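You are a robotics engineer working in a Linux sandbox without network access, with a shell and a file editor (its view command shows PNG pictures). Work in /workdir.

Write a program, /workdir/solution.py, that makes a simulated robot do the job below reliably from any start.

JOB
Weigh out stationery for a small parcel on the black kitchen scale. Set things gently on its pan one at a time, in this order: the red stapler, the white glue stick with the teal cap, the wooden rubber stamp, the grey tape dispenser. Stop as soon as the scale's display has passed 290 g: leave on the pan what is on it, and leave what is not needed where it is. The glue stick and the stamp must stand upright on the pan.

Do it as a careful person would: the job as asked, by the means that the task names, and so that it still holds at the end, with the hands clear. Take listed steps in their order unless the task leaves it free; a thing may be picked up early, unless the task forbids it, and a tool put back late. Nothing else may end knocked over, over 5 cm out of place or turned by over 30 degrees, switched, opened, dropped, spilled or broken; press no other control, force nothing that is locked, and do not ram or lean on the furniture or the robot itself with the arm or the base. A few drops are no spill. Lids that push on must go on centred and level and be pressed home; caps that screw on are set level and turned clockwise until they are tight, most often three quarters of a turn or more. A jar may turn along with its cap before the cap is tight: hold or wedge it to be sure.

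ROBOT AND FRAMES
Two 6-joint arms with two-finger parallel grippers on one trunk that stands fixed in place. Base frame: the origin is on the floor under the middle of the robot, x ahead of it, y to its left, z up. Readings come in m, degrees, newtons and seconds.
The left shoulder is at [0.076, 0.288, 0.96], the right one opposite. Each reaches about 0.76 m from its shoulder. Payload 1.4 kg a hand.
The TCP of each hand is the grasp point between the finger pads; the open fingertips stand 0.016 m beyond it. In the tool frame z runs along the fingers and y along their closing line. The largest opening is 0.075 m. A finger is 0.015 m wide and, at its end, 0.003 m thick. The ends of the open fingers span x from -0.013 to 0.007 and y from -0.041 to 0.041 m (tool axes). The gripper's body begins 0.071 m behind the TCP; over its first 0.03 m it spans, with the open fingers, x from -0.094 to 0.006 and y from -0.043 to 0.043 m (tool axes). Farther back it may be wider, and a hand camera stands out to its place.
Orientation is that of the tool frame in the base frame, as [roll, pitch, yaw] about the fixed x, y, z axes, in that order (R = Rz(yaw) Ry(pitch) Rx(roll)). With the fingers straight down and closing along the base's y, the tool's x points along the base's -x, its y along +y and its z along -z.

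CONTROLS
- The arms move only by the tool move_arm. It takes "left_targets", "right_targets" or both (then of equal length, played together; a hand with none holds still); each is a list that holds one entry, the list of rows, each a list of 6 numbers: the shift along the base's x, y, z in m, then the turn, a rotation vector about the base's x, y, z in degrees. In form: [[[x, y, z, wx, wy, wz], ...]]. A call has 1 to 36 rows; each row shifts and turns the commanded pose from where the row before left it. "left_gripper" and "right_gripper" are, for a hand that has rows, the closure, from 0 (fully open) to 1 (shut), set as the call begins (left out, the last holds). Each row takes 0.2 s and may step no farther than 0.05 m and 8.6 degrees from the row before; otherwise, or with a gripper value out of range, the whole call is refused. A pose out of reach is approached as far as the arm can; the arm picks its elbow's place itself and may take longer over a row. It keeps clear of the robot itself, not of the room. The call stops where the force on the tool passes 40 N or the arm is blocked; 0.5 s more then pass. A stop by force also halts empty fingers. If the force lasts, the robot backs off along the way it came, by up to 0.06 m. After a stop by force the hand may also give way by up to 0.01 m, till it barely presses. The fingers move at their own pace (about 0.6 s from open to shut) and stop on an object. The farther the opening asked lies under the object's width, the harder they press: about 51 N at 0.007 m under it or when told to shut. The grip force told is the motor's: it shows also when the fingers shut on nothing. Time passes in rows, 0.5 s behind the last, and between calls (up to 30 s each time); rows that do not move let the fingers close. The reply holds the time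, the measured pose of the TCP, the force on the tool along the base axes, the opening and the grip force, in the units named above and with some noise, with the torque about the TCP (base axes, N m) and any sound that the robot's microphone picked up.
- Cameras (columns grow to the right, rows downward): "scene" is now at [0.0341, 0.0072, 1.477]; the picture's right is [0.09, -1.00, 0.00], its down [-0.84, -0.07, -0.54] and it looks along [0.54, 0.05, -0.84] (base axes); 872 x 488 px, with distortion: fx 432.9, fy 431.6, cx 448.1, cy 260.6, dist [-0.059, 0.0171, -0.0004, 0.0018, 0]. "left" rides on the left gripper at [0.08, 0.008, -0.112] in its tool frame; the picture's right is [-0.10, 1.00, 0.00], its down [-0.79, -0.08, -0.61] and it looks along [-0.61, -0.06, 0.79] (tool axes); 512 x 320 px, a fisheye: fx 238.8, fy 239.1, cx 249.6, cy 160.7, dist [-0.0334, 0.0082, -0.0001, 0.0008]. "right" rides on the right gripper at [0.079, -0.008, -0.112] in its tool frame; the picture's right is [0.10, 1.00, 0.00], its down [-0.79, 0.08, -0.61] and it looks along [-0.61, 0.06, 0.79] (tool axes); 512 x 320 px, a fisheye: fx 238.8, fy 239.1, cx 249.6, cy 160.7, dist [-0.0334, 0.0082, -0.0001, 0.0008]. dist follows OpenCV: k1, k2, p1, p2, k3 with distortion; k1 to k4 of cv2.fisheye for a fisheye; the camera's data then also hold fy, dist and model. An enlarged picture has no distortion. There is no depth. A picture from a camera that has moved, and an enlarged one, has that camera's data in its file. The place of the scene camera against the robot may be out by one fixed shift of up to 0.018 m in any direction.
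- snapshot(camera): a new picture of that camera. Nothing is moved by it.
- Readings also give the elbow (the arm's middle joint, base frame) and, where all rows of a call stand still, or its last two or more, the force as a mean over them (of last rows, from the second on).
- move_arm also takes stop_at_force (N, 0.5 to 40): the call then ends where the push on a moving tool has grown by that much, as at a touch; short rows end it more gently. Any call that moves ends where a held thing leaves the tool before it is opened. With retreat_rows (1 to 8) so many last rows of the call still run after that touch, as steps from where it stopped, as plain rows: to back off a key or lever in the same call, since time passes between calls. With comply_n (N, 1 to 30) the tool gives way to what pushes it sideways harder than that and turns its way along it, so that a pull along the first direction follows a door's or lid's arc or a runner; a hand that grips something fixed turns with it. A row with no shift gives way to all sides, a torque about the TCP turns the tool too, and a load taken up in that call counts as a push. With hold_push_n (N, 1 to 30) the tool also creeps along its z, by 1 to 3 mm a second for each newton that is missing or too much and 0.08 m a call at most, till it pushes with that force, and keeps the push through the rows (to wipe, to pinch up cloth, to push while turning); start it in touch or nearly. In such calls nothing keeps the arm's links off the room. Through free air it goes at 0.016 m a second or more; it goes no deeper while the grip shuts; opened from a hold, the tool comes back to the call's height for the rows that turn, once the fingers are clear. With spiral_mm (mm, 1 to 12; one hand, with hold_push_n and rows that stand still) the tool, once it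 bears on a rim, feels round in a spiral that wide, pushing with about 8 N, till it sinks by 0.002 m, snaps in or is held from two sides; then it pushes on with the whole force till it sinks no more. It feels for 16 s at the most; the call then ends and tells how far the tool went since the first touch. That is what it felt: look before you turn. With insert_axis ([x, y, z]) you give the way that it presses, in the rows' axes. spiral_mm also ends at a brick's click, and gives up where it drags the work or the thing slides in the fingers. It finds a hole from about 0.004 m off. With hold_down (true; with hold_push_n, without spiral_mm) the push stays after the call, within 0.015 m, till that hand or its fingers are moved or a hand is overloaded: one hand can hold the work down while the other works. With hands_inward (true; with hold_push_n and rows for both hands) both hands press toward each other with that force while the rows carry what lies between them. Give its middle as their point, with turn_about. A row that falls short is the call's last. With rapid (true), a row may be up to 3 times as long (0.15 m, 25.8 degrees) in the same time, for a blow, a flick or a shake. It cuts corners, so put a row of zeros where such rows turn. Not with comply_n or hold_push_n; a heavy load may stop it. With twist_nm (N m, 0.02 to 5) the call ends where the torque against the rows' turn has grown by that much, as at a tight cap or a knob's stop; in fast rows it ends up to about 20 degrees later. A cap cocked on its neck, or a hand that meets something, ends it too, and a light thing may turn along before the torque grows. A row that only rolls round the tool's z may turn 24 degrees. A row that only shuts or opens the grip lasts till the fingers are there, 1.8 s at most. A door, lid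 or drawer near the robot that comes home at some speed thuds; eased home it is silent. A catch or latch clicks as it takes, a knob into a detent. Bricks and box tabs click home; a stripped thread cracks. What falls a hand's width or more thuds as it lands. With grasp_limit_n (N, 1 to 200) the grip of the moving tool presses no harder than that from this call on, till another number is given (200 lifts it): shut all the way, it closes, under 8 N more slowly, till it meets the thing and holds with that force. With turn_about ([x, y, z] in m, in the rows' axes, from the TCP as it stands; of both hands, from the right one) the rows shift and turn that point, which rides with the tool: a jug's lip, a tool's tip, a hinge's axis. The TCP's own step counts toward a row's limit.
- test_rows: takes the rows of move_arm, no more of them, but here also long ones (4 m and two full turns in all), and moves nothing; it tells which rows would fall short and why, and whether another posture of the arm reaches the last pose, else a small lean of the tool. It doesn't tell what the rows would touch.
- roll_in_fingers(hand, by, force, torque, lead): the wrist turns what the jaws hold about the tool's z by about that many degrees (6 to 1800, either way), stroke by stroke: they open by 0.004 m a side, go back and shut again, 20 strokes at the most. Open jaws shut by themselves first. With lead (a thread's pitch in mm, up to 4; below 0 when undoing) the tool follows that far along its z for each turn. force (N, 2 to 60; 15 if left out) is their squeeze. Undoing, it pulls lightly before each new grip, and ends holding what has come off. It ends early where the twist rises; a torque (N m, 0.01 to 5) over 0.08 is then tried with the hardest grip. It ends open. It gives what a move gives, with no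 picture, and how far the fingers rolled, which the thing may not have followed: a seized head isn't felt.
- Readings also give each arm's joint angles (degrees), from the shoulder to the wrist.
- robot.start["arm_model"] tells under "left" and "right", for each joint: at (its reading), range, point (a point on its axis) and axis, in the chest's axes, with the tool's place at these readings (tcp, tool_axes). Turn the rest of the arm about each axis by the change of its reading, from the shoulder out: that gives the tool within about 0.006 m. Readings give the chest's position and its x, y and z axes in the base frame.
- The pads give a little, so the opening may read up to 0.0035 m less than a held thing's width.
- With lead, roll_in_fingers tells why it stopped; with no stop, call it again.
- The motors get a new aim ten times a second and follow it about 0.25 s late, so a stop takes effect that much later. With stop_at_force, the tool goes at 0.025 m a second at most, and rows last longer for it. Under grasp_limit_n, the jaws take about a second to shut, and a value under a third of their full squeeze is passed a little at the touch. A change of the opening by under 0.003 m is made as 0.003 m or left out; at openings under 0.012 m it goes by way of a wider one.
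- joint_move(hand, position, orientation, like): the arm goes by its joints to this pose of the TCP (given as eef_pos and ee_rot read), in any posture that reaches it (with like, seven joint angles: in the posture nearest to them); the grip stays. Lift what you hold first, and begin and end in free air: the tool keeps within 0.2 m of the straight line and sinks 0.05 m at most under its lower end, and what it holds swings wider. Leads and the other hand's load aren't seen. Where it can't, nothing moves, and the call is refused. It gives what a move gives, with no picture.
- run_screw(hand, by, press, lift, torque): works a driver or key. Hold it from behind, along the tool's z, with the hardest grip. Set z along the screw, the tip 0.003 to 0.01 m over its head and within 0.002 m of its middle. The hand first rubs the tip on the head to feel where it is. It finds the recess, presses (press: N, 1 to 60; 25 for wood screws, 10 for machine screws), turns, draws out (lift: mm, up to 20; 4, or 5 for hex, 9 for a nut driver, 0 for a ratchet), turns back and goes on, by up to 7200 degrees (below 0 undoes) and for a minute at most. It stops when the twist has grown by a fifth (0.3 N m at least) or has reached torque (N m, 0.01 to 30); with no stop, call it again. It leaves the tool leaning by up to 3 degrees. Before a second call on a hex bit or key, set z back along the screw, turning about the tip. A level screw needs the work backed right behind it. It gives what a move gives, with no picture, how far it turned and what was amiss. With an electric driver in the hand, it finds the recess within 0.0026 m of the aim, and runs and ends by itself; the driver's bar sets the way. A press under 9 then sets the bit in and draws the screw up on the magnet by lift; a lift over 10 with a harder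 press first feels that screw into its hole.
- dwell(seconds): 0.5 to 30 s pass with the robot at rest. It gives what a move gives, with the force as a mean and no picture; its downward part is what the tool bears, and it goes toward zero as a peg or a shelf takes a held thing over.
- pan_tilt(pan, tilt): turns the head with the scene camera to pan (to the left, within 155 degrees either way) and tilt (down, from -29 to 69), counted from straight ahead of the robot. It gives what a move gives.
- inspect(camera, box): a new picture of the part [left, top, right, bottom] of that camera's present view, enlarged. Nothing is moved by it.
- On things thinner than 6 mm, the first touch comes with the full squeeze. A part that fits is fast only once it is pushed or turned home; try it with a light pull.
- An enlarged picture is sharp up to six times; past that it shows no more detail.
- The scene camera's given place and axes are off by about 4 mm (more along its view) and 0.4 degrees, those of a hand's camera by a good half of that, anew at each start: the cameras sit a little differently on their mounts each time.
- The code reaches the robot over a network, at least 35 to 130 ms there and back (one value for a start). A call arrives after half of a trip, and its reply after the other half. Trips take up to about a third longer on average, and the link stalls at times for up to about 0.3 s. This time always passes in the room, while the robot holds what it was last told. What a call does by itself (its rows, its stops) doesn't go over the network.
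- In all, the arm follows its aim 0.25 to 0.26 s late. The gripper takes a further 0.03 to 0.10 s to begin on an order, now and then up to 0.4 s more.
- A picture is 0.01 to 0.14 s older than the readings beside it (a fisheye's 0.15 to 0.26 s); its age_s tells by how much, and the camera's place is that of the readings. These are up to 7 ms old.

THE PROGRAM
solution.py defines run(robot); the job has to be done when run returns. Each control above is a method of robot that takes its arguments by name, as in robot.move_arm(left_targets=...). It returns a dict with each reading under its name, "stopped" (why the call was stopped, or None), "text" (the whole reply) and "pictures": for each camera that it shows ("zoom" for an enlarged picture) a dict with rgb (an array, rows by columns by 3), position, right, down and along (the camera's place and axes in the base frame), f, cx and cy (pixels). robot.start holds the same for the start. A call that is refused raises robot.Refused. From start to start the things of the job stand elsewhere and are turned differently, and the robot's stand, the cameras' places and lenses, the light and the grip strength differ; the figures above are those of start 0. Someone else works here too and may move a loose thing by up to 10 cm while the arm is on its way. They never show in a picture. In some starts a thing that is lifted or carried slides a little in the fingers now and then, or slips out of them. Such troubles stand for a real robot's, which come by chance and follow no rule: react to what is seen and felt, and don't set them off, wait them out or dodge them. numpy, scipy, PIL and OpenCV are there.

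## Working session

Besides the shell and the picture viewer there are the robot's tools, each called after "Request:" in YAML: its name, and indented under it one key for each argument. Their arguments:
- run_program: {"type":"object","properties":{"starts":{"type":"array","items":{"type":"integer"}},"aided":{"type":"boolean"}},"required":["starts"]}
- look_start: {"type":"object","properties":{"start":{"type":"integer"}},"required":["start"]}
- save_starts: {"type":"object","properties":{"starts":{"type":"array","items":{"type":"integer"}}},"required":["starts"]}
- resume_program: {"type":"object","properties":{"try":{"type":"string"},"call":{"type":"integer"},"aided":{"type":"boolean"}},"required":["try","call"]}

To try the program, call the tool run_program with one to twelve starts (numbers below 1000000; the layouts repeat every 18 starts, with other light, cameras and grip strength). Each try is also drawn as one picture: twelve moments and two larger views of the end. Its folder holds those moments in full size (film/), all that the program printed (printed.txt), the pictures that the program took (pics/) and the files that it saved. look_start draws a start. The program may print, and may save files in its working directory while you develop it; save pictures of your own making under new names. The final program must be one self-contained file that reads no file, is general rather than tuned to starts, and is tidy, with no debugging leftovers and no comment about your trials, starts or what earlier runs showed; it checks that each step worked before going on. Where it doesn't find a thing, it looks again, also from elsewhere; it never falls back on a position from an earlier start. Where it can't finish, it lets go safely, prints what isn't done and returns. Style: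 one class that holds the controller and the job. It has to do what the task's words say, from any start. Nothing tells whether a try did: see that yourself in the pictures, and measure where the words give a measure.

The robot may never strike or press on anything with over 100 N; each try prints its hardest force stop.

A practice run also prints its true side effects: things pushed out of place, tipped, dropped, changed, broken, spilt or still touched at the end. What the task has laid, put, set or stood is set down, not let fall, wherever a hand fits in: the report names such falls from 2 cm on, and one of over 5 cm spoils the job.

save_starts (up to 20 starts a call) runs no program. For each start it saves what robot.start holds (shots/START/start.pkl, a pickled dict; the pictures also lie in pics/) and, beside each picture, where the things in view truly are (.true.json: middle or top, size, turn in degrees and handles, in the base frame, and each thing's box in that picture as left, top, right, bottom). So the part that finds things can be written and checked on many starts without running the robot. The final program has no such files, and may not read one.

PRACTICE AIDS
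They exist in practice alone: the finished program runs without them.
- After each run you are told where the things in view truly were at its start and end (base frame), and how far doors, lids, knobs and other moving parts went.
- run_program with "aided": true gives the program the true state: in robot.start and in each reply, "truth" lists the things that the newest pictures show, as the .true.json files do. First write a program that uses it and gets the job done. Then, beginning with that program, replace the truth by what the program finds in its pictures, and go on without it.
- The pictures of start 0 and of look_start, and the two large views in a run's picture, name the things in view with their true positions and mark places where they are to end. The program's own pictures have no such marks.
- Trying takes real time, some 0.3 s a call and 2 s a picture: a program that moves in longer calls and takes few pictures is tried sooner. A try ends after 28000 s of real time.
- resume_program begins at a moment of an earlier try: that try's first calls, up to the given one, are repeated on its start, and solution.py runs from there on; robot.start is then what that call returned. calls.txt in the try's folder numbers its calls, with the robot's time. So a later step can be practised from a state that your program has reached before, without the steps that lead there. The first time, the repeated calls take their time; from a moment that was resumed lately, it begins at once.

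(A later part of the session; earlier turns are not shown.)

View /workdir/dev/m0.png

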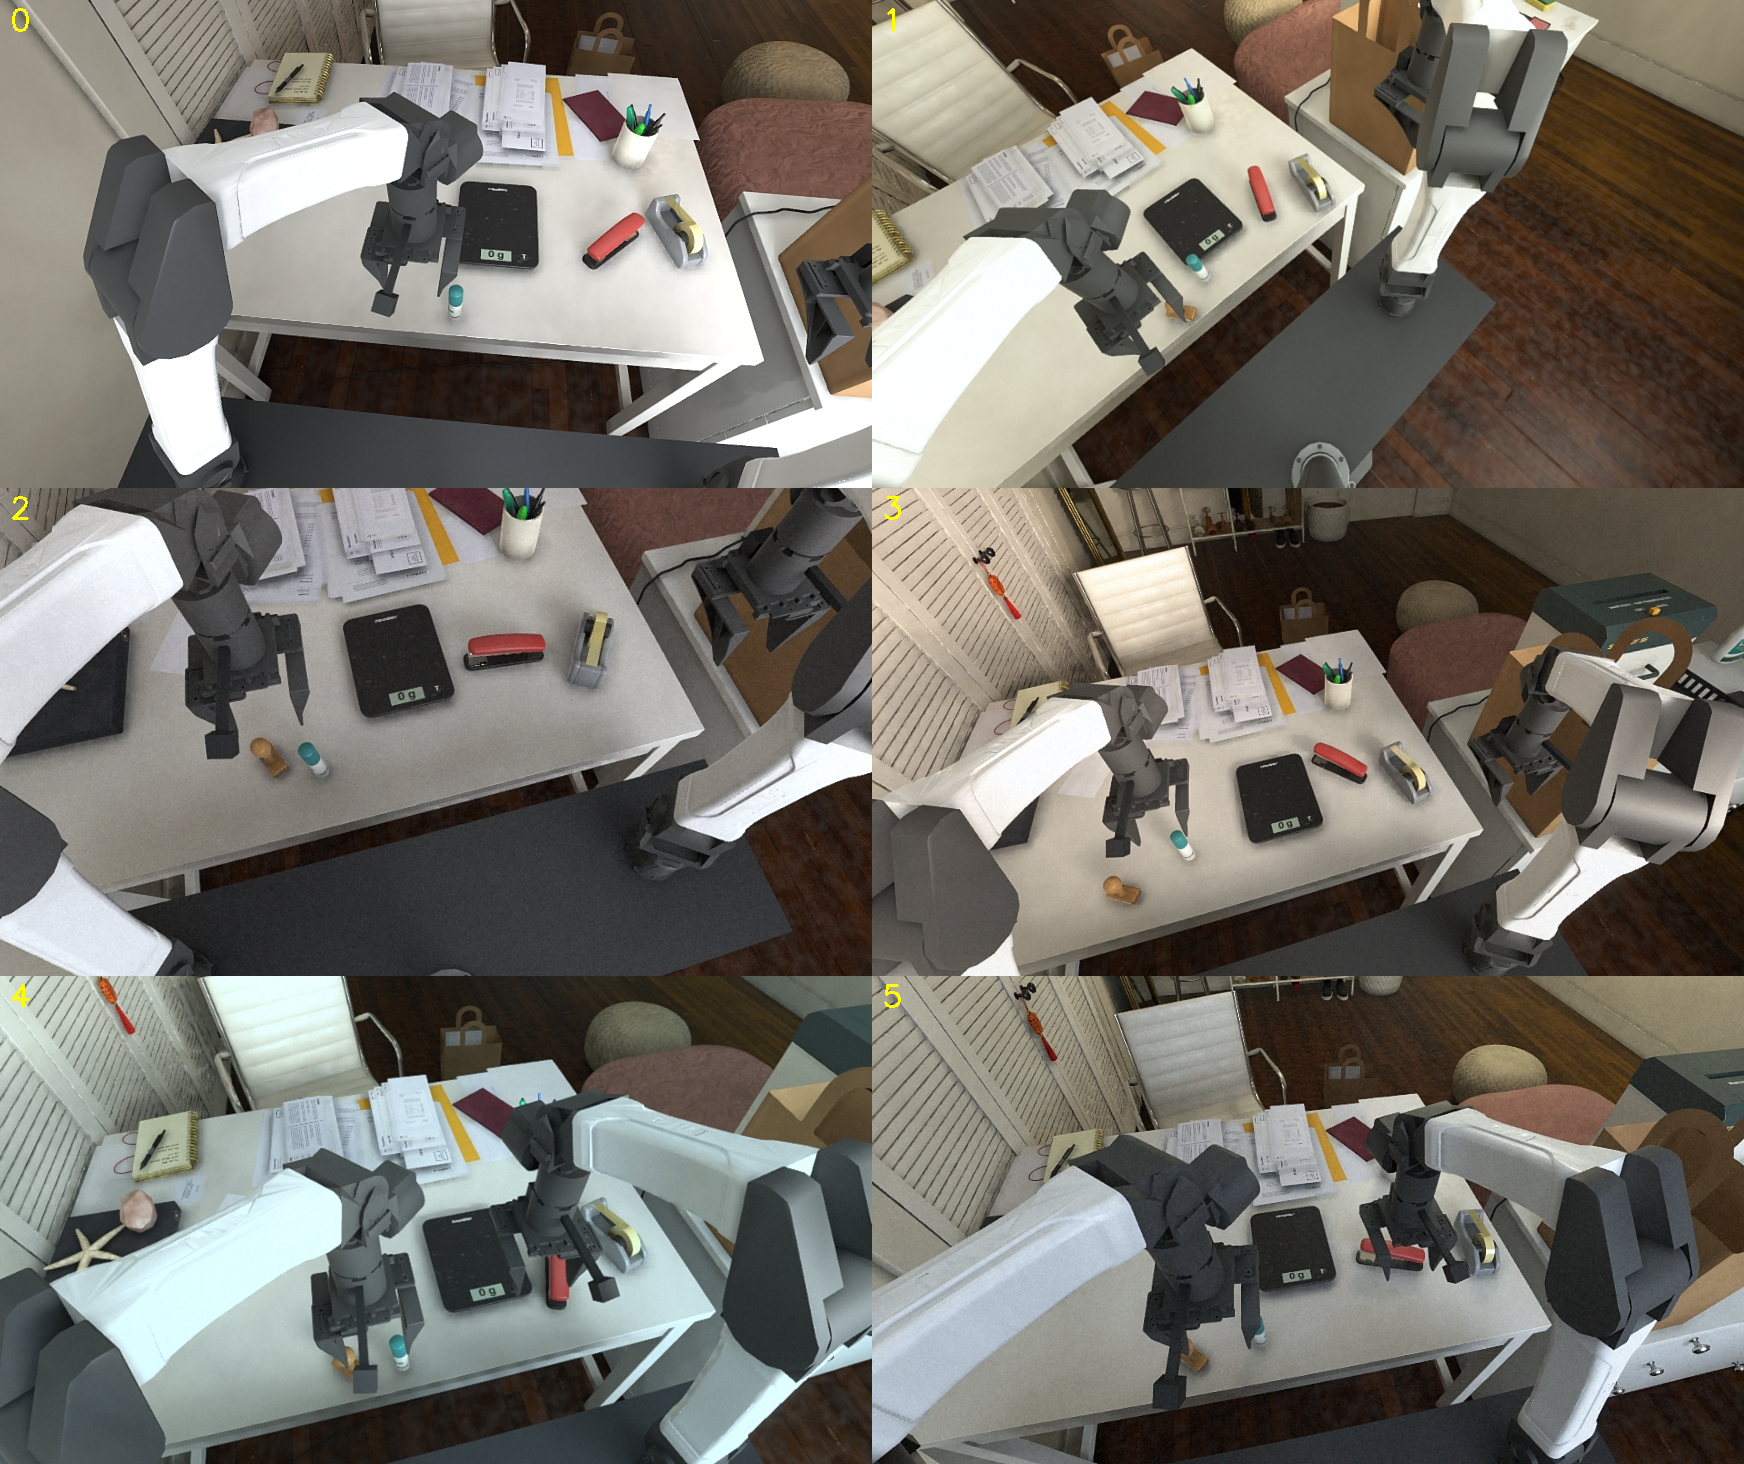

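View /workdir/dev/m1.png

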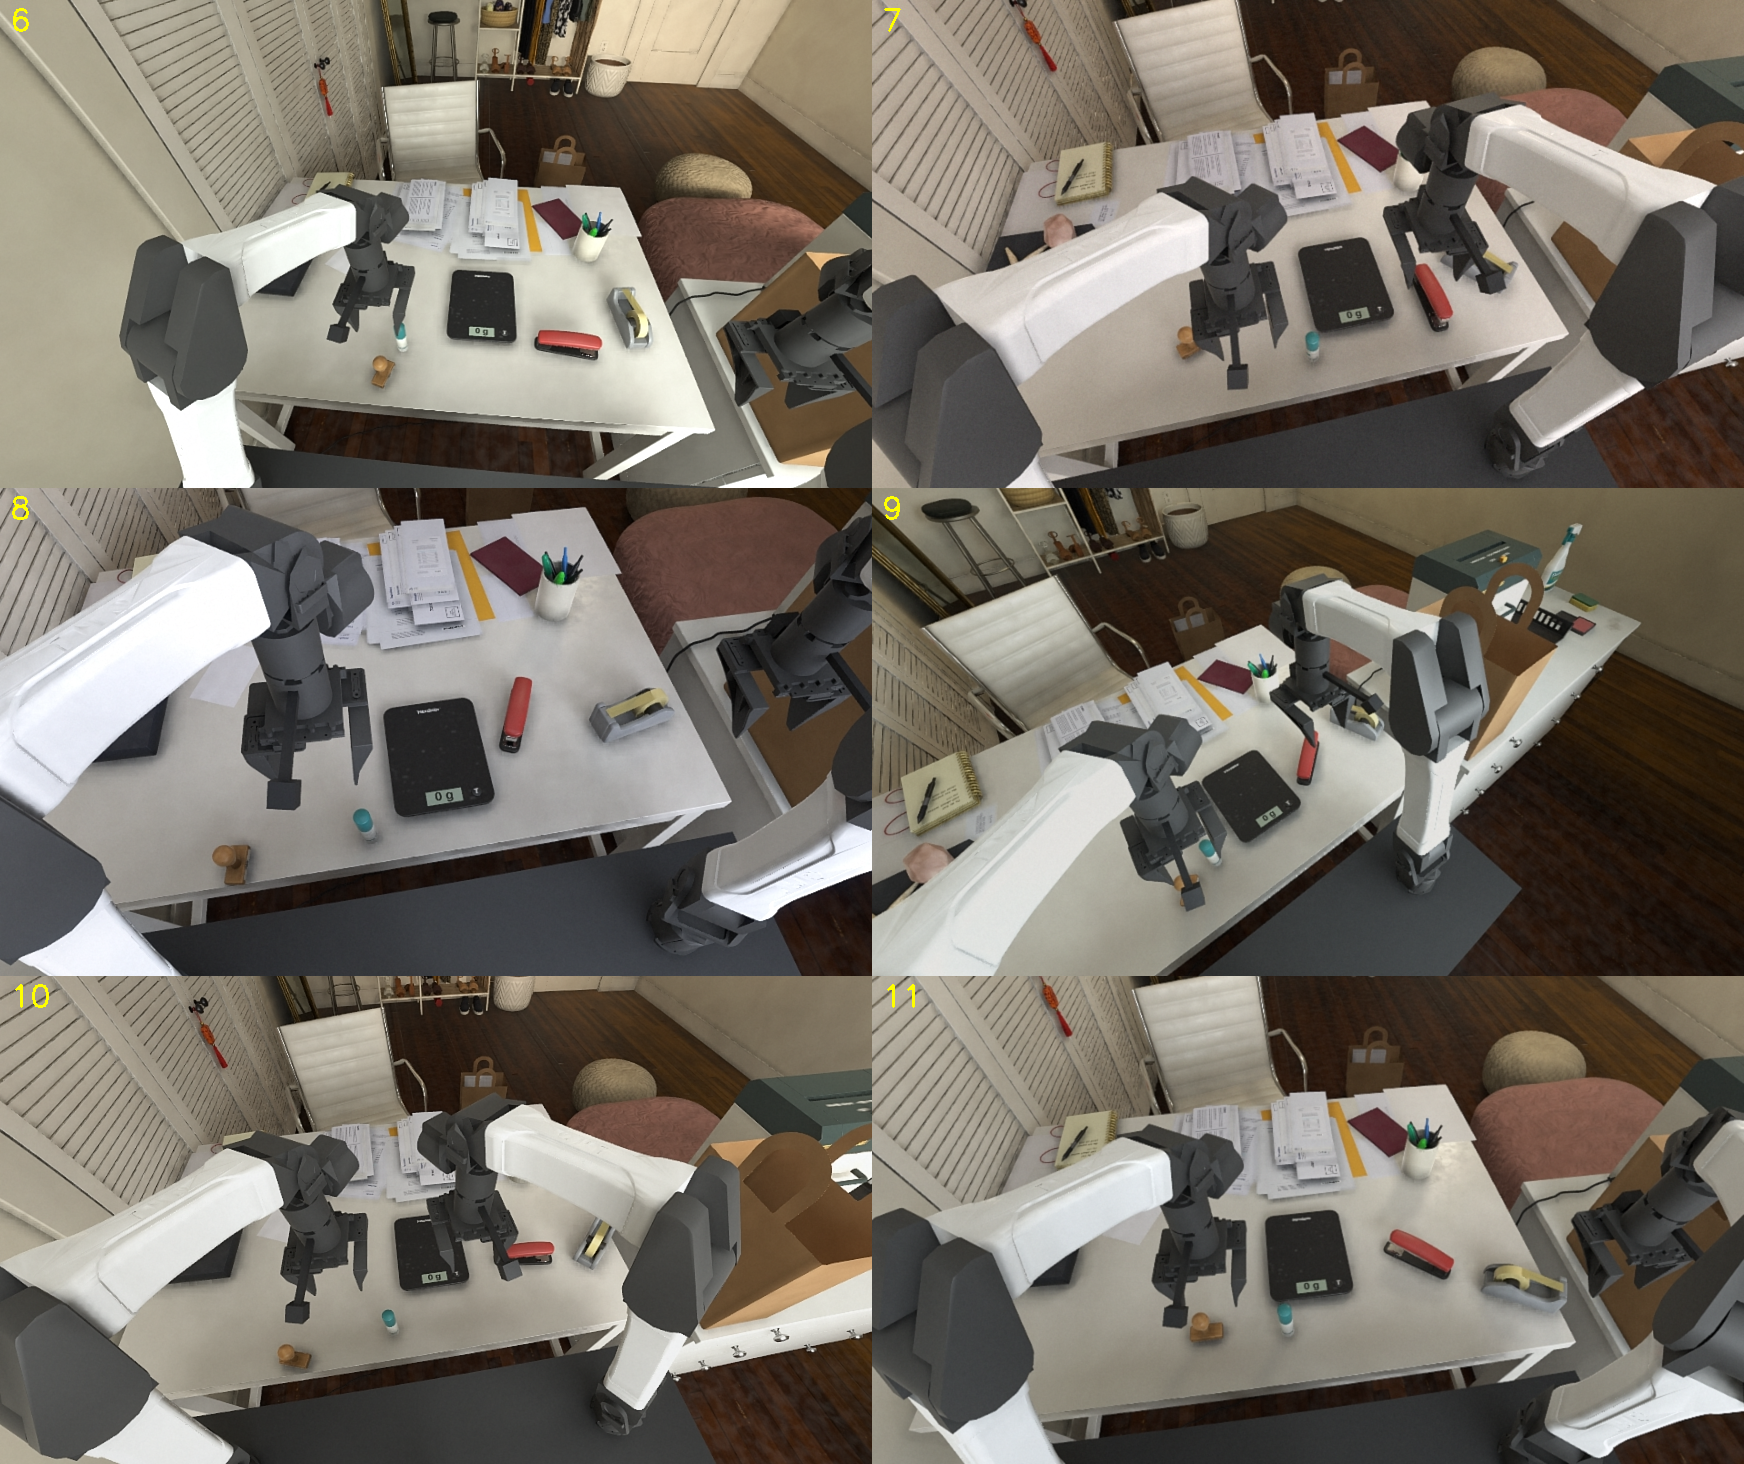

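View /workdir/dev/m2.png

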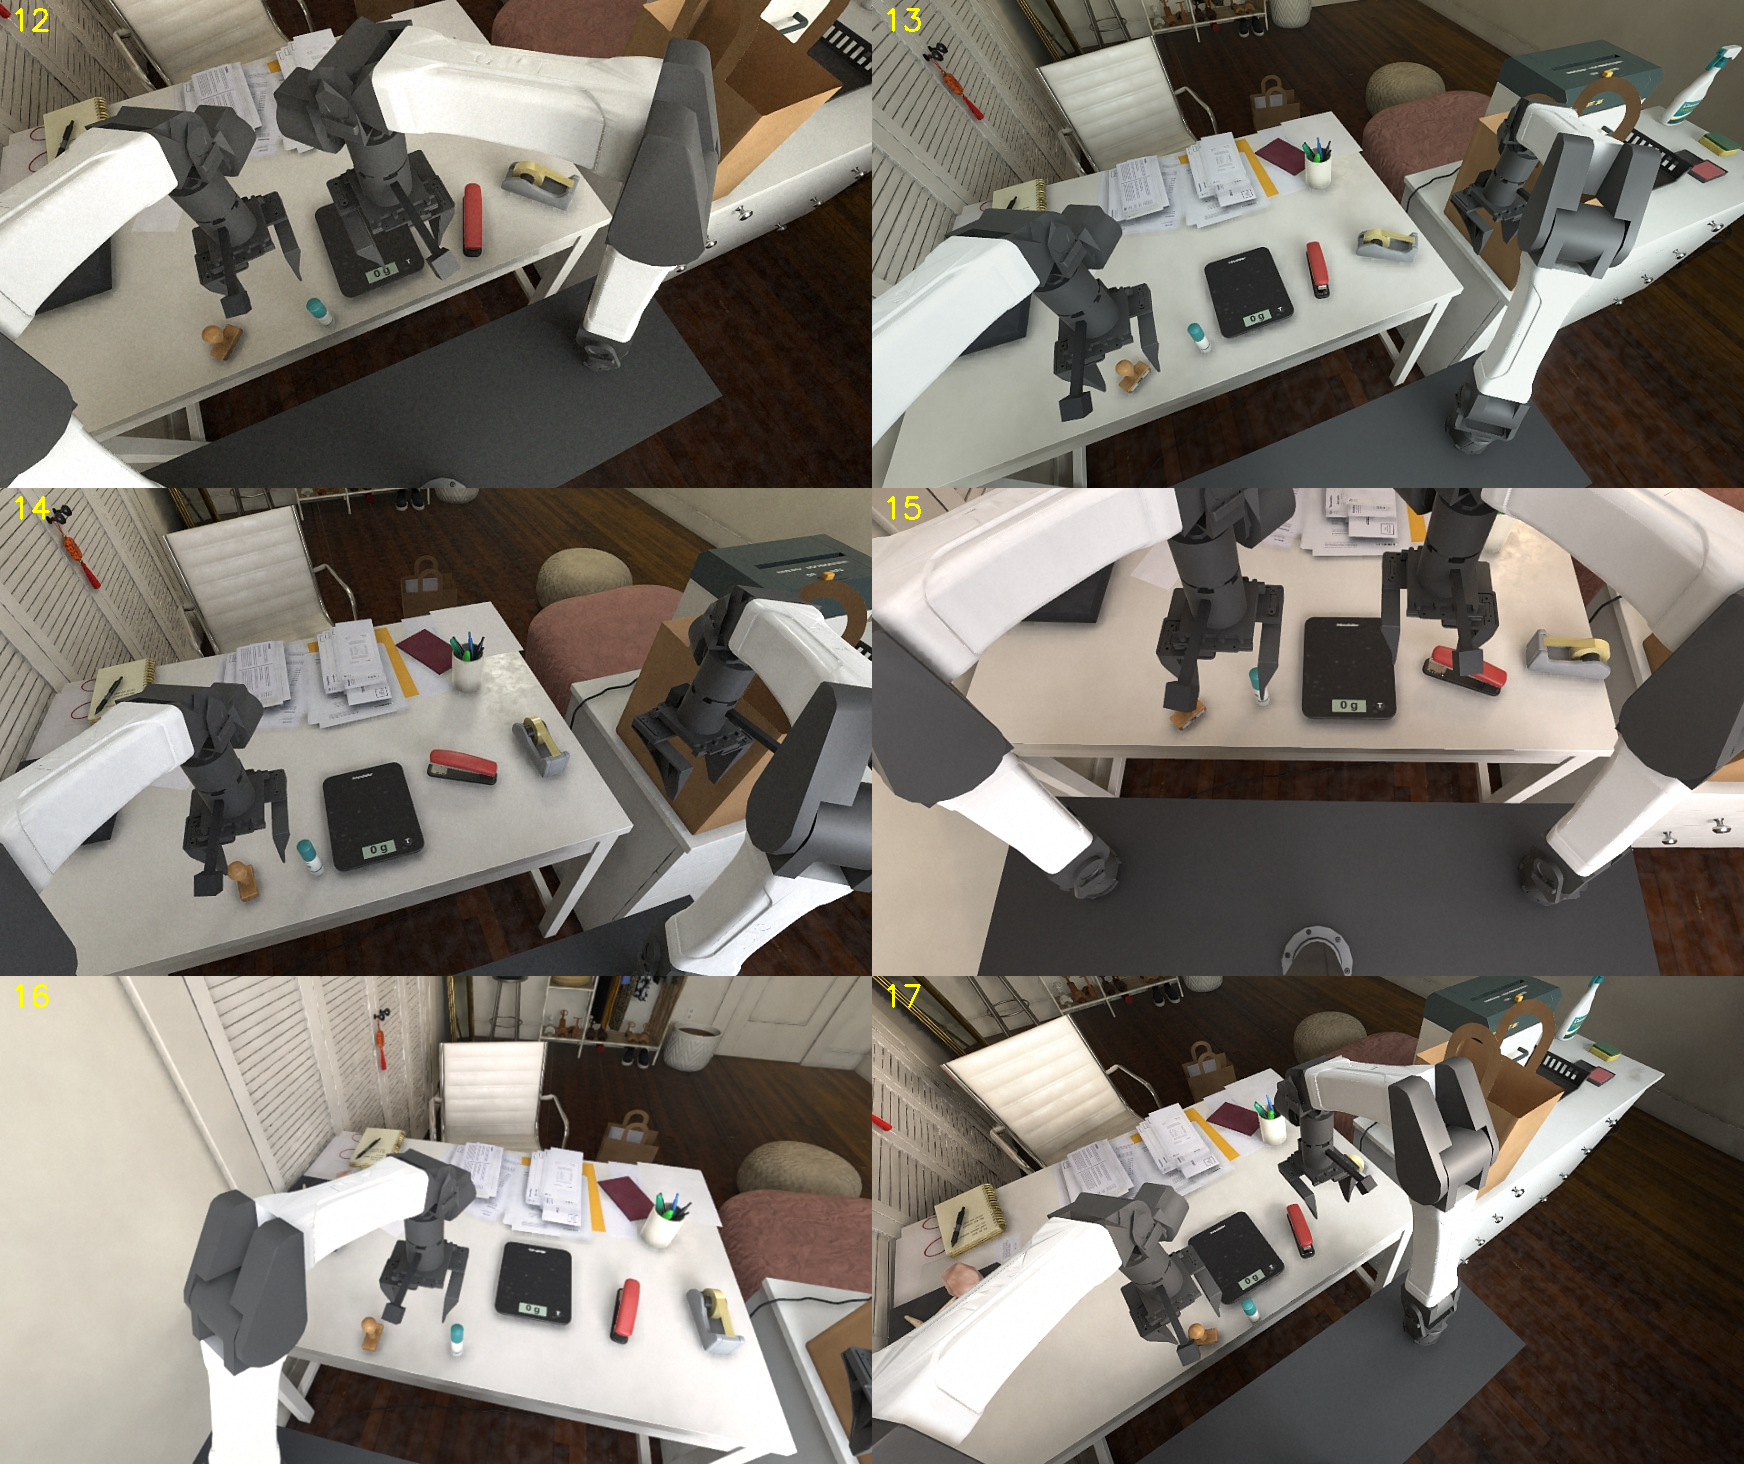

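```bash
cd /workdir; cat > solution.py <<'E'
import time, pickle
import numpy as np
from scipy.spatial.transform import Rotation as Rot

def run(robot):
    s = robot.start
    st = {'r': s}
    def pose(h):
        r = st['r']
        return np.array(r[h+'_eef_pos']), Rot.from_euler('xyz', r[h+'_ee_rot'], degrees=True)
    def rows(h, p, R, n):
        p0, R0 = pose(h)
        d = (np.array(p)-p0)/n; w = (R*R0.inv()).as_rotvec(degrees=True)/n
        return [[list(map(float, np.r_[d, w]))]*n]
    down = Rot.from_euler('xyz', [180, 0, 180], degrees=True)
    t=time.time()
    r = robot.move_arm(left_targets=rows('left', [0.2, 0.36, 1.0], down, 12), right_targets=rows('right', [0.2, -0.40, 1.0], down, 12))
    print(time.time()-t, r['text'], list(r['pictures'].keys()), type(r), type(r['pictures']))
    print([k for k in r])
    st['r'] = r
    for i in range(2):
        t=time.time(); r = robot.dwell(seconds=0.5); print(time.time()-t, r['text'])
    for i in range(3):
        t=time.time(); r = robot.move_arm(left_targets=[[[0,0,0,0,0,0]]]); print(time.time()-t, r['clock'], r['left_eef_pos'], r['left_ee_rot'], list(r['pictures'].keys()))
    t=time.time(); r = robot.pan_tilt(pan=-10, tilt=58); print(time.time()-t, r['text'], list(r['pictures'].keys()))
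    t=time.time(); r = robot.snapshot(camera='scene'); print(time.time()-t, r['text'])
    for th in r['truth'] if isinstance(r['truth'], list) else r['truth']['things']:
        print(th)
        if 'box' in th and th['name'] in ('stapler','glue stick','rubber stamp','tape dispenser','kitchen scale'):
            b = th['box']; c = [(b[0]+b[2])/2, (b[1]+b[3])/2]; h = max(b[2]-b[0], b[3]-b[1])/2+12
            t=time.time(); z = robot.inspect(camera='scene', box=[int(c[0]-h), int(c[1]-h), int(c[0]+h), int(c[1]+h)])
            p = z['pictures']['zoom']
            print(time.time()-t, h, z['text'], {k:(v.shape if k=='rgb' else v) for k,v in p.items()})
    print(robot.test_rows(left_targets=[[[0.4,-0.35,-0.15,0,0,0]]])['text'])
    print(robot.test_rows(left_targets=[[[0.2,-0.2,-0.15,0,0,0]]]))
    print([m for m in dir(robot) if not m.startswith('_')])
E
```

```text
(no output)
```

Request:
run_program:
  starts: [0]
  aided: true

```text
start 0: the program ran to its end; ended at 9 s after 10 calls; force stops 0; side effects: none; picture: runs/002_start0/film.png
truly, at the start (base frame, m): stapler middle [0.566, -0.288, 0.756], turned 133.0 degrees; kitchen scale pan top [0.615, -0.05, 0.758], turned -90.0 degrees; glue stick middle [0.38, 0.021, 0.788], turned -139.0 degrees; rubber stamp middle [0.517, 0.152, 0.779], turned 133.0 degrees; tape dispenser middle [0.602, -0.423, 0.776], turned -161.0 degrees; kitchen scale tare button middle [0.511, -0.105, 0.759], slid to -0.0 (shut 0.0, open 0.002); brown paper bag middle [0.43, -0.725, 0.885]; kitchen scale middle [0.597, -0.05, 0.749], turned -90.0 degrees; stapler arm middle [0.565, -0.287, 0.781], turned to -0.0 degrees (shut 0.0, open 9.0)
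truly, at the end (base frame, m): stapler middle [0.566, -0.288, 0.756], turned 133.0 degrees; kitchen scale pan top [0.615, -0.05, 0.758], turned -90.0 degrees; glue stick middle [0.38, 0.021, 0.788], turned -139.0 degrees; rubber stamp middle [0.517, 0.152, 0.779], turned 133.0 degrees; tape dispenser middle [0.602, -0.423, 0.776], turned -161.0 degrees; brown paper bag middle [0.43, -0.725, 0.885]; stapler arm middle [0.565, -0.287, 0.781], turned to -0.0 degrees (shut 0.0, open 9.0)
truly, parts that move: kitchen scale tare button slides from 0 (shut) to 2 (open) mm: -0 at the start, -0 to -0 on the way, -0 at the end; stapler arm turns from 0 (shut) to 9 (open) degrees: -0 at the start, -0 to -0 on the way, -0 at the end
9677734 taken
{'name': 'stapler', 'centre': [0.566, -0.288, 0.756], 'size': [0.15, 0.038, 0.032], 'yaw': 133.0, 'tilt': 0, 'foot_top_z': [0.74, 0.772]}
{'name': 'kitchen scale pan', 'top': [0.615, -0.05, 0.758], 'size': [0.146, 0.14], 'yaw': -90.0}
{'name': 'glue stick', 'centre': [0.38, 0.021, 0.788], 'size': [0.025, 0.024, 0.097], 'yaw': -139.0, 'tilt': 0, 'foot_top_z': [0.74, 0.837]}
{'name': 'rubber stamp', 'centre': [0.517, 0.152, 0.779], 'size': [0.062, 0.032, 0.078], 'yaw': 133.0, 'tilt': 0, 'foot_top_z': [0.74, 0.818], 'handles': [[0.517, 0.152, 0.801]]}
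{'name': 'tape dispenser', 'centre': [0.602, -0.423, 0.776], 'size': [0.15, 0.058, 0.072], 'yaw': -161.0, 'tilt': 0, 'foot_top_z': [0.74, 0.812]}
{'name': 'brown paper bag', 'centre': [0.43, -0.725, 0.885], 'corners': [[0.575, -0.81, 0.74], [0.575, -0.64, 0.884], [0.285, -0.64, 0.74], [0.285, -0.81, 0.74]], 'top_z': 1.166}
{'name': 'stapler arm', 'centre': [0.565, -0.287, 0.781], 'handles': [[0.593, -0.317, 0.796]], 'moves': 'turns', 'axis': [0.73, 0.68, 0.0], 'pivot': [0.526, -0.245, 0.764], 'now': -0.0, 'shut_open': [0.0, 9.0]}
left hand would fall short: row 1 (row 1: joint 4 at its end (1 is at the shoulder); short by 0.162 m and 0.0 degrees; no clear posture reaches the last pose from here)
{'stopped': None, 'text': 'every row is in reach', 'every row is in reach': '', 'truth': [{'name': 'stapler', 'centre': [0.566, -0.288, 0.756], 'size': [0.15, 0.038, 0.032], 'yaw': 133.0, 'tilt': 0, 'foot_top_z': [0.74, 0.772]}, {'name': 'kitchen scale pan', 'top': [0.615, -0.05, 0.758], 'size': [0.146, 0.14], 'yaw': -90.0}, {'name': 'glue stick', 'centre': [0.38, 0.021, 0.788], 'size': [0.025, 0.024, 0.097], 'yaw': -139.0, 'tilt': 0, 'foot_top_z': [0.74, 0.837]}, {'name': 'rubber stamp', 'centre': [0.517, 0.152, 0.779], 'size': [0.062, 0.032, 0.078], 'yaw': 133.0, 'tilt': 0, 'foot_top_z': [0.74, 0.818], 'handles': [[0.517, 0.152, 0.801]]}, {'name': 'tape dispenser', 'centre': [0.602, -0.423, 0.776], 'size': [0.15, 0.058, 0.072], 'yaw': -161.0, 'tilt': 0, 'foot_top_z': [0.74, 0.812]}, {'name': 'brown paper bag', 'centre': [0.43, -0.725, 0.885], 'corners': [[0.575, -0.81, 0.74], [0.575, -0.64, 0.884], [0.285, -0.64, 0.74], [0.285, -0.81, 0.74]], 'top_z': 1.166}, {'name': 'stapler arm', 'centre': [0.565, -0.287, 0.781], 'handles': [[0.593, -0.317, 0.796]], 'moves': 'turns', 'axis':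 [0.73, 0.68, 0.0], 'pivot': [0.526, -0.245, 0.764], 'now': -0.0, 'shut_open': [0.0, 9.0]}], 'pictures': {}}
['Refused', 'start']
```

```bash
cd /workdir; ls -R runs/002_start0 | head -50; cat runs/002_start0/calls.txt; head -c 7000 runs/002_start0/printed.txt | cut -c1-400
```

```text
runs/002_start0:
calls.txt
film
film.png
pics
printed.txt
solution.py

runs/002_start0/film:
00_0s.png
01_0s.png
02_5s.png
03_5s.png
04_5s.png
05_5s.png
06_9s.png
07_9s.png
08_9s.png
09_9s.png
10_9s.png
11_9s.png

runs/002_start0/pics:
000_left.json
000_left.png
000_right.json
000_right.png
000_scene.json
000_scene.png
009_scene.json
009_scene.png
1 3.0 s move_arm
2 4.0 s dwell
3 5.1 s dwell
4 5.9 s move_arm
5 6.7 s move_arm
6 7.5 s move_arm
7 8.8 s pan_tilt
8 8.9 s snapshot
9 9.0 s test_rows
10 9.1 s test_rows
5.209766387939453 clock: 3.0
left_eef_pos: [0.2004, 0.3608, 0.9977]
left_ee_rot: [179.8, -0.1, -179.8]
left_force: [1.7, -1.4, -1.1]
left_torque: [0.07, 0.0, 0.11]
left_grip_width: 0.075
left_grip_force: 0.1
left_joint angles: [-18.1, -16.8, 0.0, 114.8, 82.1, 90.2, -17.9]
left_elbow: [0.0059, 0.2822, 1.2129]
right_eef_pos: [0.2023, -0.4027, 1.0]
right_ee_rot: [-179.8, -0.1, -179.8]
right_force: [1.3, -2.7, 0.2]
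right_torque: [0.01, -0.05, 0.05]
right_grip_width: 0.075
right_grip_force: 0.0
right_joint angles: [-28.6, -12.8, 0.0, 111.4, 81.4, 90.2, -28.9]
right_elbow: [0.0258, -0.281, 1.217]
left joints allow a turn about the tool's z of: [100.0, -140.0]
right joints allow a turn about the tool's z of: [160.0, -90.0]
chest position: [0.0001, 0.0001, 0.9602]
chest axes: [[1.0, 0.0, 0.0], [0.0, 1.0, 0.0], [0.0, 0.0, 1.0]]
head pan, tilt: [5.1, 57.0] [] <class 'dict'> <class 'dict'>
['stopped', 'text', 'clock', 'left_eef_pos', 'left_ee_rot', 'left_force', 'left_torque', 'left_grip_width', 'left_grip_force', 'left_joint angles', 'left_elbow', 'right_eef_pos', 'right_ee_rot', 'right_force', 'right_torque', 'right_grip_width', 'right_grip_force', 'right_joint angles', 'right_elbow', "left joints allow a turn about the tool's z of", "right joints allow a turn about the tool's z o
1.9185330867767334 clock: 4.0
left_eef_pos: [0.2004, 0.3608, 0.9977]
left_ee_rot: [179.8, -0.1, -179.8]
left_force: [0.6, 1.2, -0.8]
left_mean force: [0.62, -0.19, -1.18]
left_torque: [0.07, -0.03, 0.04]
left_grip_width: 0.075
left_grip_force: 0.1
left_joint angles: [-18.1, -16.8, 0.0, 114.8, 82.1, 90.2, -17.9]
left_elbow: [0.0059, 0.2822, 1.2129]
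right_eef_pos: [0.202, -0.4024, 1.0001]
right_ee_rot: [-179.9, -0.2, -179.8]
right_force: [2.1, -1.4, 1.5]
right_mean force: [1.37, -1.93, 0.86]
right_torque: [-0.03, -0.01, 0.01]
right_grip_width: 0.075
right_grip_force: 0.1
right_joint angles: [-28.6, -12.8, 0.0, 111.4, 81.5, 90.2, -28.8]
right_elbow: [0.0258, -0.281, 1.217]
chest position: [0.0001, 0.0001, 0.9602]
chest axes: [[1.0, 0.0, 0.0], [0.0, 1.0, 0.0], [0.0, 0.0, 1.0]]
head pan, tilt: [5.1, 57.0]
1.6510188579559326 clock: 5.1
left_eef_pos: [0.2005, 0.3608, 0.9978]
left_ee_rot: [179.8, -0.1, -179.8]
left_force: [0.1, -0.3, 0.1]
left_mean force: [0.7, -0.53, -1.05]
left_torque: [0.07, -0.01, 0.04]
left_grip_width: 0.075
left_grip_force: 0.1
left_joint angles: [-18.1, -16.8, 0.0, 114.8, 82.1, 90.2, -17.9]
left_elbow: [0.0059, 0.2822, 1.2129]
right_eef_pos: [0.202, -0.4024, 1.0001]
right_ee_rot: [-179.9, -0.2, -179.8]
right_force: [1.6, -2.1, 1.2]
right_mean force: [1.18, -2.03, 0.79]
right_torque: [-0.03, -0.03, 0.05]
right_grip_width: 0.075
right_grip_force: 0.1
right_joint angles: [-28.6, -12.8, 0.0, 111.4, 81.5, 90.2, -28.8]
right_elbow: [0.0258, -0.281, 1.217]
chest position: [0.0001, 0.0001, 0.9602]
chest axes: [[1.0, 0.0, 0.0], [0.0, 1.0, 0.0], [0.0, 0.0, 1.0]]
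head pan, tilt: [5.1, 57.0]
2.38218092918396 5.9 [0.2005, 0.3608, 0.9978] [179.8, -0.1, -179.8] []
1.4696991443634033 6.7 [0.2005, 0.3608, 0.9978] [179.8, -0.1, -179.8] []
1.4814386367797852 7.5 [0.2005, 0.3608, 0.9978] [179.8, -0.1, -179.8] []
2.217228651046753 clock: 8.8
left_eef_pos: [0.2005, 0.3608, 0.9979]
left_ee_rot: [179.8, -0.1, -179.8]
left_force: [1.2, -0.1, -0.6]
left_torque: [0.08, 0.02, 0.03]
left_grip_width: 0.075
left_grip_force: 0.0
left_joint angles: [-18.1, -16.8, 0.0, 114.8, 82.1, 90.2, -17.9]
left_elbow: [0.0059, 0.2822, 1.2129]
right_eef_pos: [0.2019, -0.4023, 1.0]
right_ee_rot: [-179.9, -0.2, -179.8]
right_force: [1.9, -1.2, 1.7]
right_torque: [-0.05, 0.01, 0.06]
right_grip_width: 0.075
right_grip_force: 0.1
right_joint angles: [-28.6, -12.9, 0.0, 111.5, 81.5, 90.2, -28.8]
right_elbow: [0.0258, -0.281, 1.217]
chest position: [0.0001, 0.0001, 0.9602]
chest axes: [[1.0, 0.0, 0.0], [0.0, 1.0, 0.0], [0.0, 0.0, 1.0]]
head pan, tilt: [-9.9, 58.0] []
2.3447017669677734 taken
{'name': 'stapler', 'centre': [0.566, -0.288, 0.756], 'size': [0.15, 0.038, 0.032], 'yaw': 133.0, 'tilt': 0, 'foot_top_z': [0.74, 0.772]}
{'name': 'kitchen scale pan', 'top': [0.615, -0.05, 0.758], 'size': [0.146, 0.14], 'yaw': -90.0}
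{'name': 'glue stick', 'centre': [0.38, 0.021, 0.788], 'size': [0.025, 0.024, 0.097], 'yaw': -139.0, 'tilt': 0, 'foot_top_z': [0.74, 0.837]}
{'name': 'rubber stamp', 'centre': [0.517, 0.152, 0.779], 'size': [0.062, 0.032, 0.078], 'yaw': 133.0, 'tilt': 0, 'foot_top_z': [0.74, 0.818], 'handles': [[0.517, 0.152, 0.801]]}
{'name': 'tape dispenser', 'centre': [0.602, -0.423, 0.776], 'size': [0.15, 0.058, 0.072], 'yaw': -161.0, 'tilt': 0, 'foot_top_z': [0.74, 0.812]}
{'name': 'brown paper bag', 'centre': [0.43, -0.725, 0.885], 'corners': [[0.575, -0.81, 0.74], [0.575, -0.64, 0.884], [0.285, -0.64, 0.74], [0.285, -0.81, 0.74]], 'top_z': 1.166}
{'name': 'stapler arm', 'centre': [0.565, -0.287, 0.781], 'handles': [[0.593, -0.317, 0.796]], 'moves': 'turns', 'axis': [0.73, 0.68, 0.0], 'pivot': [0.526, -0.245, 0.764], 'now': -0.0, 'shut_open': [0.0, 9.0]}
left hand would fall short: row 1 (row 1: joint 4 at its end (1 is at the shoulder); short by 0.162 m and 0.0 degrees; no clear posture reaches the last pose from here)
{'stopped': None, 'text': 'every row is in reach', 'every row is in reach': '', 'truth': [{'name': 'stapler', 'centre': [0.566, -0.288, 0.756], 'size': [0.15, 0.038, 0.032], 'yaw': 133.0, 'tilt': 0, 'foot_top_z': [0.74, 0.772]}, {'name': 'kitchen scale pan', 'top': [0.615, -0.05, 0.758], 'size': [0.146, 0.14], 'yaw': -90.0}, {'name': 'glue stick', 'centre': [0.38, 0.021, 0.788], 'size': [0.025, 0.
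['Refused', 'start']
```

```bash
cd /workdir; cat > solution.py <<'E'
import time, pickle
import numpy as np, cv2
from scipy.spatial.transform import Rotation as Rot

def proj(pic, P):
    A = np.array([pic['right'], pic['down'], pic['along']])
    c = (np.atleast_2d(P) - pic['position']) @ A.T
    if pic.get('model') == 'fisheye':
        r = np.hypot(c[:,0], c[:,1]); th = np.arctan2(r, c[:,2]); k = pic['dist']
        td = th*(1+k[0]*th**2+k[1]*th**4+k[2]*th**6+k[3]*th**8)
        x, y = c[:,0]*td/r, c[:,1]*td/r
    else:
        x, y = c[:,0]/c[:,2], c[:,1]/c[:,2]
        if 'dist' in pic:
            k1,k2,p1,p2,k3 = pic['dist']; r2 = x*x+y*y; g = 1+k1*r2+k2*r2**2+k3*r2**3
            x, y = x*g+2*p1*x*y+p2*(r2+2*x*x), y*g+p1*(r2+2*y*y)+2*p2*x*y
    return np.c_[pic['f']*x+pic['cx'], pic.get('fy', pic['f'])*y+pic['cy']]

def run(robot):
    s = robot.start
    st = {'r': s}
    def pose(h):
        r = st['r']
        return np.array(r[h+'_eef_pos']), Rot.from_euler('xyz', r[h+'_ee_rot'], degrees=True)
    def rows(h, p, R, n):
        p0, R0 = pose(h)
        d = (np.array(p)-p0)/n; w = (R*R0.inv()).as_rotvec(degrees=True)/n
        return [[list(map(float, np.r_[d, w]))]*n]
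    down = Rot.from_euler('xyz', [180, 0, 180], degrees=True)
    st['r'] = robot.move_arm(left_targets=rows('left', [0.2, 0.36, 1.0], down, 10), right_targets=rows('right', [0.2, -0.40, 1.0], down, 10))
    r = robot.pan_tilt(pan=-10, tilt=58)
    r = robot.snapshot(camera='scene')
    pic = r['pictures']['scene']
    T = {t['name']: t for t in r['truth']}
    for n in ('stapler','glue stick','rubber stamp','tape dispenser','kitchen scale'):
        c = proj(pic, T[n]['centre'])[0]; h = 70 if n == 'kitchen scale' else 50
        t=time.time(); z = robot.inspect(camera='scene', box=[int(c[0]-h), int(c[1]-h), int(c[0]+h), int(c[1]+h)])
        p = z['pictures']['zoom']
        print(time.time()-t, c, h, z['text'], {k:(v.shape if k=='rgb' else v) for k,v in p.items()})
    for box in ([0,0,872,488],[200,100,700,400],[300,100,500,400], [400,200,440,230]):
        t=time.time(); z = robot.inspect(camera='scene', box=box); p = z['pictures']['zoom']
        print(time.time()-t, box, z['text'], {k:(v.shape if k=='rgb' else v) for k,v in p.items()})
    g = np.array(T['glue stick']['centre'])
    az = np.degrees(np.arctan2(g[1]-0.3, g[0]-0.06))
    R = Rot.from_euler('z', az, degrees=True)*Rot.from_euler('y', -35, degrees=True)*down
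    p = np.array([g[0], g[1], 0.812]) - 0.07*R.apply([0,0,1]) + [0,0,0.02]
    st['r'] = robot.move_arm(left_targets=rows('left', p+[0,0,0.06], R, 12))
    st['r'] = robot.move_arm(left_targets=rows('left', p, R, 4))
    print(p, R.as_euler('xyz', degrees=True), st['r']['text'])
    r = robot.snapshot(camera='left'); pic = r['pictures']['left']
    print({k:(v.shape if k=='rgb' else v) for k,v in pic.items()})
    r = robot.snapshot(camera='scene')
    for box in ([0,0,512,320],[130,20,390,280],[190,70,330,210]):
        t=time.time(); z = robot.inspect(camera='left', box=box); p = z['pictures']['zoom']
        print(time.time()-t, box, z['text'], {k:(v.shape if k=='rgb' else v) for k,v in p.items()})
E
```

```text
(no output)
```

Request:
run_program:
  starts: [2]
  aided: true

```text
start 2: the program crashed; ended at 4 s after 7 calls; force stops 0; side effects: none; picture: runs/003_start2/film.png
truly, at the start (base frame, m): stapler middle [0.474, -0.243, 0.756], turned -96.0 degrees; kitchen scale pan top [0.536, -0.05, 0.758], turned -90.0 degrees; glue stick middle [0.338, 0.12, 0.788], turned -159.0 degrees; rubber stamp middle [0.378, 0.198, 0.779], turned 26.0 degrees; tape dispenser middle [0.442, -0.401, 0.776], turned -31.0 degrees; brown paper bag middle [0.33, -0.725, 0.885]; kitchen scale tare button middle [0.432, -0.105, 0.759], slid to -0.0 (shut 0.0, open 0.002); kitchen scale middle [0.518, -0.05, 0.749], turned -90.0 degrees; stapler arm middle [0.474, -0.244, 0.781], turned to -0.0 degrees (shut 0.0, open 9.0)
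truly, at the end (base frame, m): stapler middle [0.474, -0.243, 0.756], turned -96.0 degrees; kitchen scale pan top [0.536, -0.05, 0.758], turned -90.0 degrees; glue stick middle [0.338, 0.12, 0.788], turned -159.0 degrees; rubber stamp middle [0.378, 0.198, 0.779], turned 26.0 degrees; tape dispenser middle [0.442, -0.401, 0.776], turned -31.0 degrees; brown paper bag middle [0.33, -0.725, 0.885]; stapler arm middle [0.474, -0.244, 0.781], turned to -0.0 degrees (shut 0.0, open 9.0); kitchen scale tare button middle [0.432, -0.105, 0.759], slid to -0.0 (shut 0.0, open 0.002)
truly, parts that move: kitchen scale tare button slides from 0 (shut) to 2 (open) mm: -0 at the start, -0 to -0 on the way, -0 at the end; stapler arm turns from 0 (shut) to 9 (open) degrees: -0 at the start, -0 to -0 on the way, -0 at the end
1.4765875339508057 [527.46565577 249.05238313] 50 4.84 times; it has an f, cx and cy of its own {'position': array([ 0.0319, -0.0136,  1.4756]), 'right': array([-0.1723, -0.985 ,  0.    ]), 'down': array([-0.8356,  0.1461, -0.5296]), 'along': array([ 0.5217, -0.0913, -0.8482]), 'f': 2210.5, 'cx': 53.1, 'cy': 299.9, 'age_s': 0.103, 'rgb': (487, 872, 3)}
1.4370906352996826 [333.61031877 339.83547273] 50 4.78 times; it has an f, cx and cy of its own {'position': array([ 0.0319, -0.0136,  1.4756]), 'right': array([-0.1723, -0.985 ,  0.    ]), 'down': array([-0.8355,  0.1461, -0.5296]), 'along': array([ 0.5217, -0.0912, -0.8482]), 'f': 2182.8, 'cx': 991.7, 'cy': -136.7, 'age_s': 0.08, 'rgb': (487, 872, 3)}
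1.3568463325500488 [286.90063913 326.96214219] 50 4.76 times; it has an f, cx and cy of its own {'position': array([ 0.0319, -0.0136,  1.4756]), 'right': array([-0.1723, -0.985 ,  0.    ]), 'down': array([-0.8355,  0.1461, -0.5296]), 'along': array([ 0.5217, -0.0912, -0.8482]), 'f': 2177.0, 'cx': 1218.9, 'cy': -74.1, 'age_s': 0.101, 'rgb': (487, 872, 3)}
1.4830224514007568 [615.78083391 245.0964313 ] 50 4.80 times; it has an f, cx and cy of its own {'position': array([ 0.0319, -0.0136,  1.4756]), 'right': array([-0.1723, -0.985 ,  0.    ]), 'down': array([-0.8355,  0.1461, -0.5296]), 'along': array([ 0.5217, -0.0912, -0.8482]), 'f': 2192.7, 'cx': -371.3, 'cy': 319.4, 'age_s': 0.088, 'rgb': (487, 872, 3)}
Traceback (most recent call last):
  File "solution.py", line 36, in run
    c = proj(pic, T[n]['centre'])[0]; h = 70 if n == 'kitchen scale' else 50
                  ~^^^
KeyError: 'kitchen scale'
```

```bash
cd /workdir; sed -i "s/'tape dispenser','kitchen scale'):/'tape dispenser','kitchen scale pan'):/; s/c = proj(pic, T\[n\]\['centre'\])\[0\]; h = 70 if n == 'kitchen scale' else 50/c = proj(pic, T[n].get('centre', T[n].get('top')))[0]; h = 75 if n == 'kitchen scale pan' else 42/" solution.py
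```

```text
(no output)
```

Request:
run_program:
  starts: [2]
  aided: true

```text
start 2: the program ran to its end; ended at 10 s after 19 calls; force stops 0; side effects: none; picture: runs/004_start2/film.png
truly, at the start (base frame, m): stapler middle [0.474, -0.243, 0.756], turned -96.0 degrees; kitchen scale pan top [0.536, -0.05, 0.758], turned -90.0 degrees; glue stick middle [0.338, 0.12, 0.788], turned -159.0 degrees; rubber stamp middle [0.378, 0.198, 0.779], turned 26.0 degrees; tape dispenser middle [0.442, -0.401, 0.776], turned -31.0 degrees; brown paper bag middle [0.33, -0.725, 0.885]; kitchen scale tare button middle [0.432, -0.105, 0.759], slid to -0.0 (shut 0.0, open 0.002); kitchen scale middle [0.518, -0.05, 0.749], turned -90.0 degrees; stapler arm middle [0.474, -0.244, 0.781], turned to -0.0 degrees (shut 0.0, open 9.0)
truly, at the end (base frame, m): stapler middle [0.474, -0.243, 0.756], turned -96.0 degrees; kitchen scale pan top [0.536, -0.05, 0.758], turned -90.0 degrees; glue stick middle [0.338, 0.12, 0.788], turned -159.0 degrees; rubber stamp middle [0.378, 0.198, 0.779], turned 26.0 degrees; tape dispenser middle [0.442, -0.401, 0.776], turned -31.0 degrees; kitchen scale tare button middle [0.432, -0.105, 0.759], slid to -0.0 (shut 0.0, open 0.002); kitchen scale middle [0.518, -0.05, 0.749], turned -90.0 degrees; brown paper bag middle [0.33, -0.725, 0.885]; stapler arm middle [0.474, -0.244, 0.781], turned to -0.0 degrees (shut 0.0, open 9.0); note sheet middle [0.678, 0.337, 0.74], its own corners [[0.63, 0.413, 0.74], [0.59, 0.322, 0.74], [0.727, 0.26, 0.74], [0.767, 0.352, 0.74]], 100% lying open
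truly, parts that move: kitchen scale tare button slides from 0 (shut) to 2 (open) mm: -0 at the start, -0 to -0 on the way, -0 at the end; stapler arm turns from 0 (shut) to 9 (open) degrees: -0 at the start, -0 to -0 on the way, -0 at the end
 times; it has an f, cx and cy of its own {'position': array([ 0.0319, -0.0136,  1.4756]), 'right': array([-0.1723, -0.985 ,  0.    ]), 'down': array([-0.8355,  0.1461, -0.5296]), 'along': array([ 0.5217, -0.0912, -0.8482]), 'f': 6416.3, 'cx': 831.5, 'cy': 886.6, 'age_s': 0.108, 'rgb': (487, 872, 3)}
[0.30429747 0.14182178 0.88934064] [180.          35.         147.07766916] clock: 9.4
left_eef_pos: [0.3045, 0.1417, 0.8888]
left_ee_rot: [-179.7, 35.0, 147.4]
left_force: [0.7, -0.9, 3.5]
left_torque: [0.02, 0.11, 0.05]
left_grip_width: 0.0751
left_grip_force: 0.1
left_joint angles: [32.8, -12.9, 0.0, 141.6, 16.4, 89.8, 0.1]
left_elbow: [0.0271, 0.321, 1.2171]
right_eef_pos: [0.2024, -0.4017, 1.0]
right_ee_rot: [-179.7, 0.2, 179.9]
right_force: [1.5, -1.4, 1.6]
right_torque: [-0.02, -0.03, 0.01]
right_grip_width: 0.0751
right_grip_force: 0.1
right_joint angles: [-28.5, -13.2, 0.0, 111.6, 81.3, 90.1, -28.5]
right_elbow: [0.0251, -0.2811, 1.217]
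left joints allow a turn about the tool's z of: [120.0, -120.0]
chest position: [-0.0002, -0.0, 0.96]
chest axes: [[1.0, 0.0, 0.0], [0.0, 1.0, 0.0], [0.0, 0.0, 1.0]]
head pan, tilt: [-9.9, 58.0]
{'position': array([0.2002, 0.2186, 0.9347]), 'right': array([0.6074, 0.7928, 0.0506]), 'down': array([ 0.2088, -0.2207,  0.9527]), 'along': array([ 0.7665, -0.568 , -0.2997]), 'f': 238.8, 'cx': 249.6, 'cy': 160.7, 'fy': 239.1, 'dist': array([-0.0334,  0.0082, -0.0001,  0.0008]), 'model': 'fisheye', 'age_s': 0.236, 'rgb': (320, 512, 3)}
1.3693313598632812 [0, 0, 512, 320] 0.50 times; it has an f, cx and cy of its own {'position': array([0.2002, 0.2185, 0.9348]), 'right': array([0.6075, 0.7927, 0.0507]), 'down': array([ 0.2088, -0.2209,  0.9527]), 'along': array([ 0.7664, -0.5681, -0.2998]), 'f': 119.4, 'cx': 255.8, 'cy': 255.8, 'age_s': 0.257, 'rgb': (512, 512, 3)}
1.5988240242004395 [130, 20, 390, 280] 1.48 times; it has an f, cx and cy of its own {'position': array([0.2002, 0.2185, 0.9348]), 'right': array([0.6075, 0.7927, 0.0507]), 'down': array([ 0.2088, -0.2209,  0.9527]), 'along': array([ 0.7664, -0.5681, -0.2998]), 'f': 352.6, 'cx': 228.8, 'cy': 283.5, 'age_s': 0.244, 'rgb': (512, 512, 3)}
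2.449249267578125 [190, 70, 330, 210] 3.34 times; it has an f, cx and cy of its own {'position': array([0.2002, 0.2185, 0.9348]), 'right': array([0.6075, 0.7927, 0.0507]), 'down': array([ 0.2089, -0.2209,  0.9527]), 'along': array([ 0.7664, -0.5681, -0.2999]), 'f': 796.5, 'cx': 215.1, 'cy': 335.9, 'age_s': 0.232, 'rgb': (512, 512, 3)}
```

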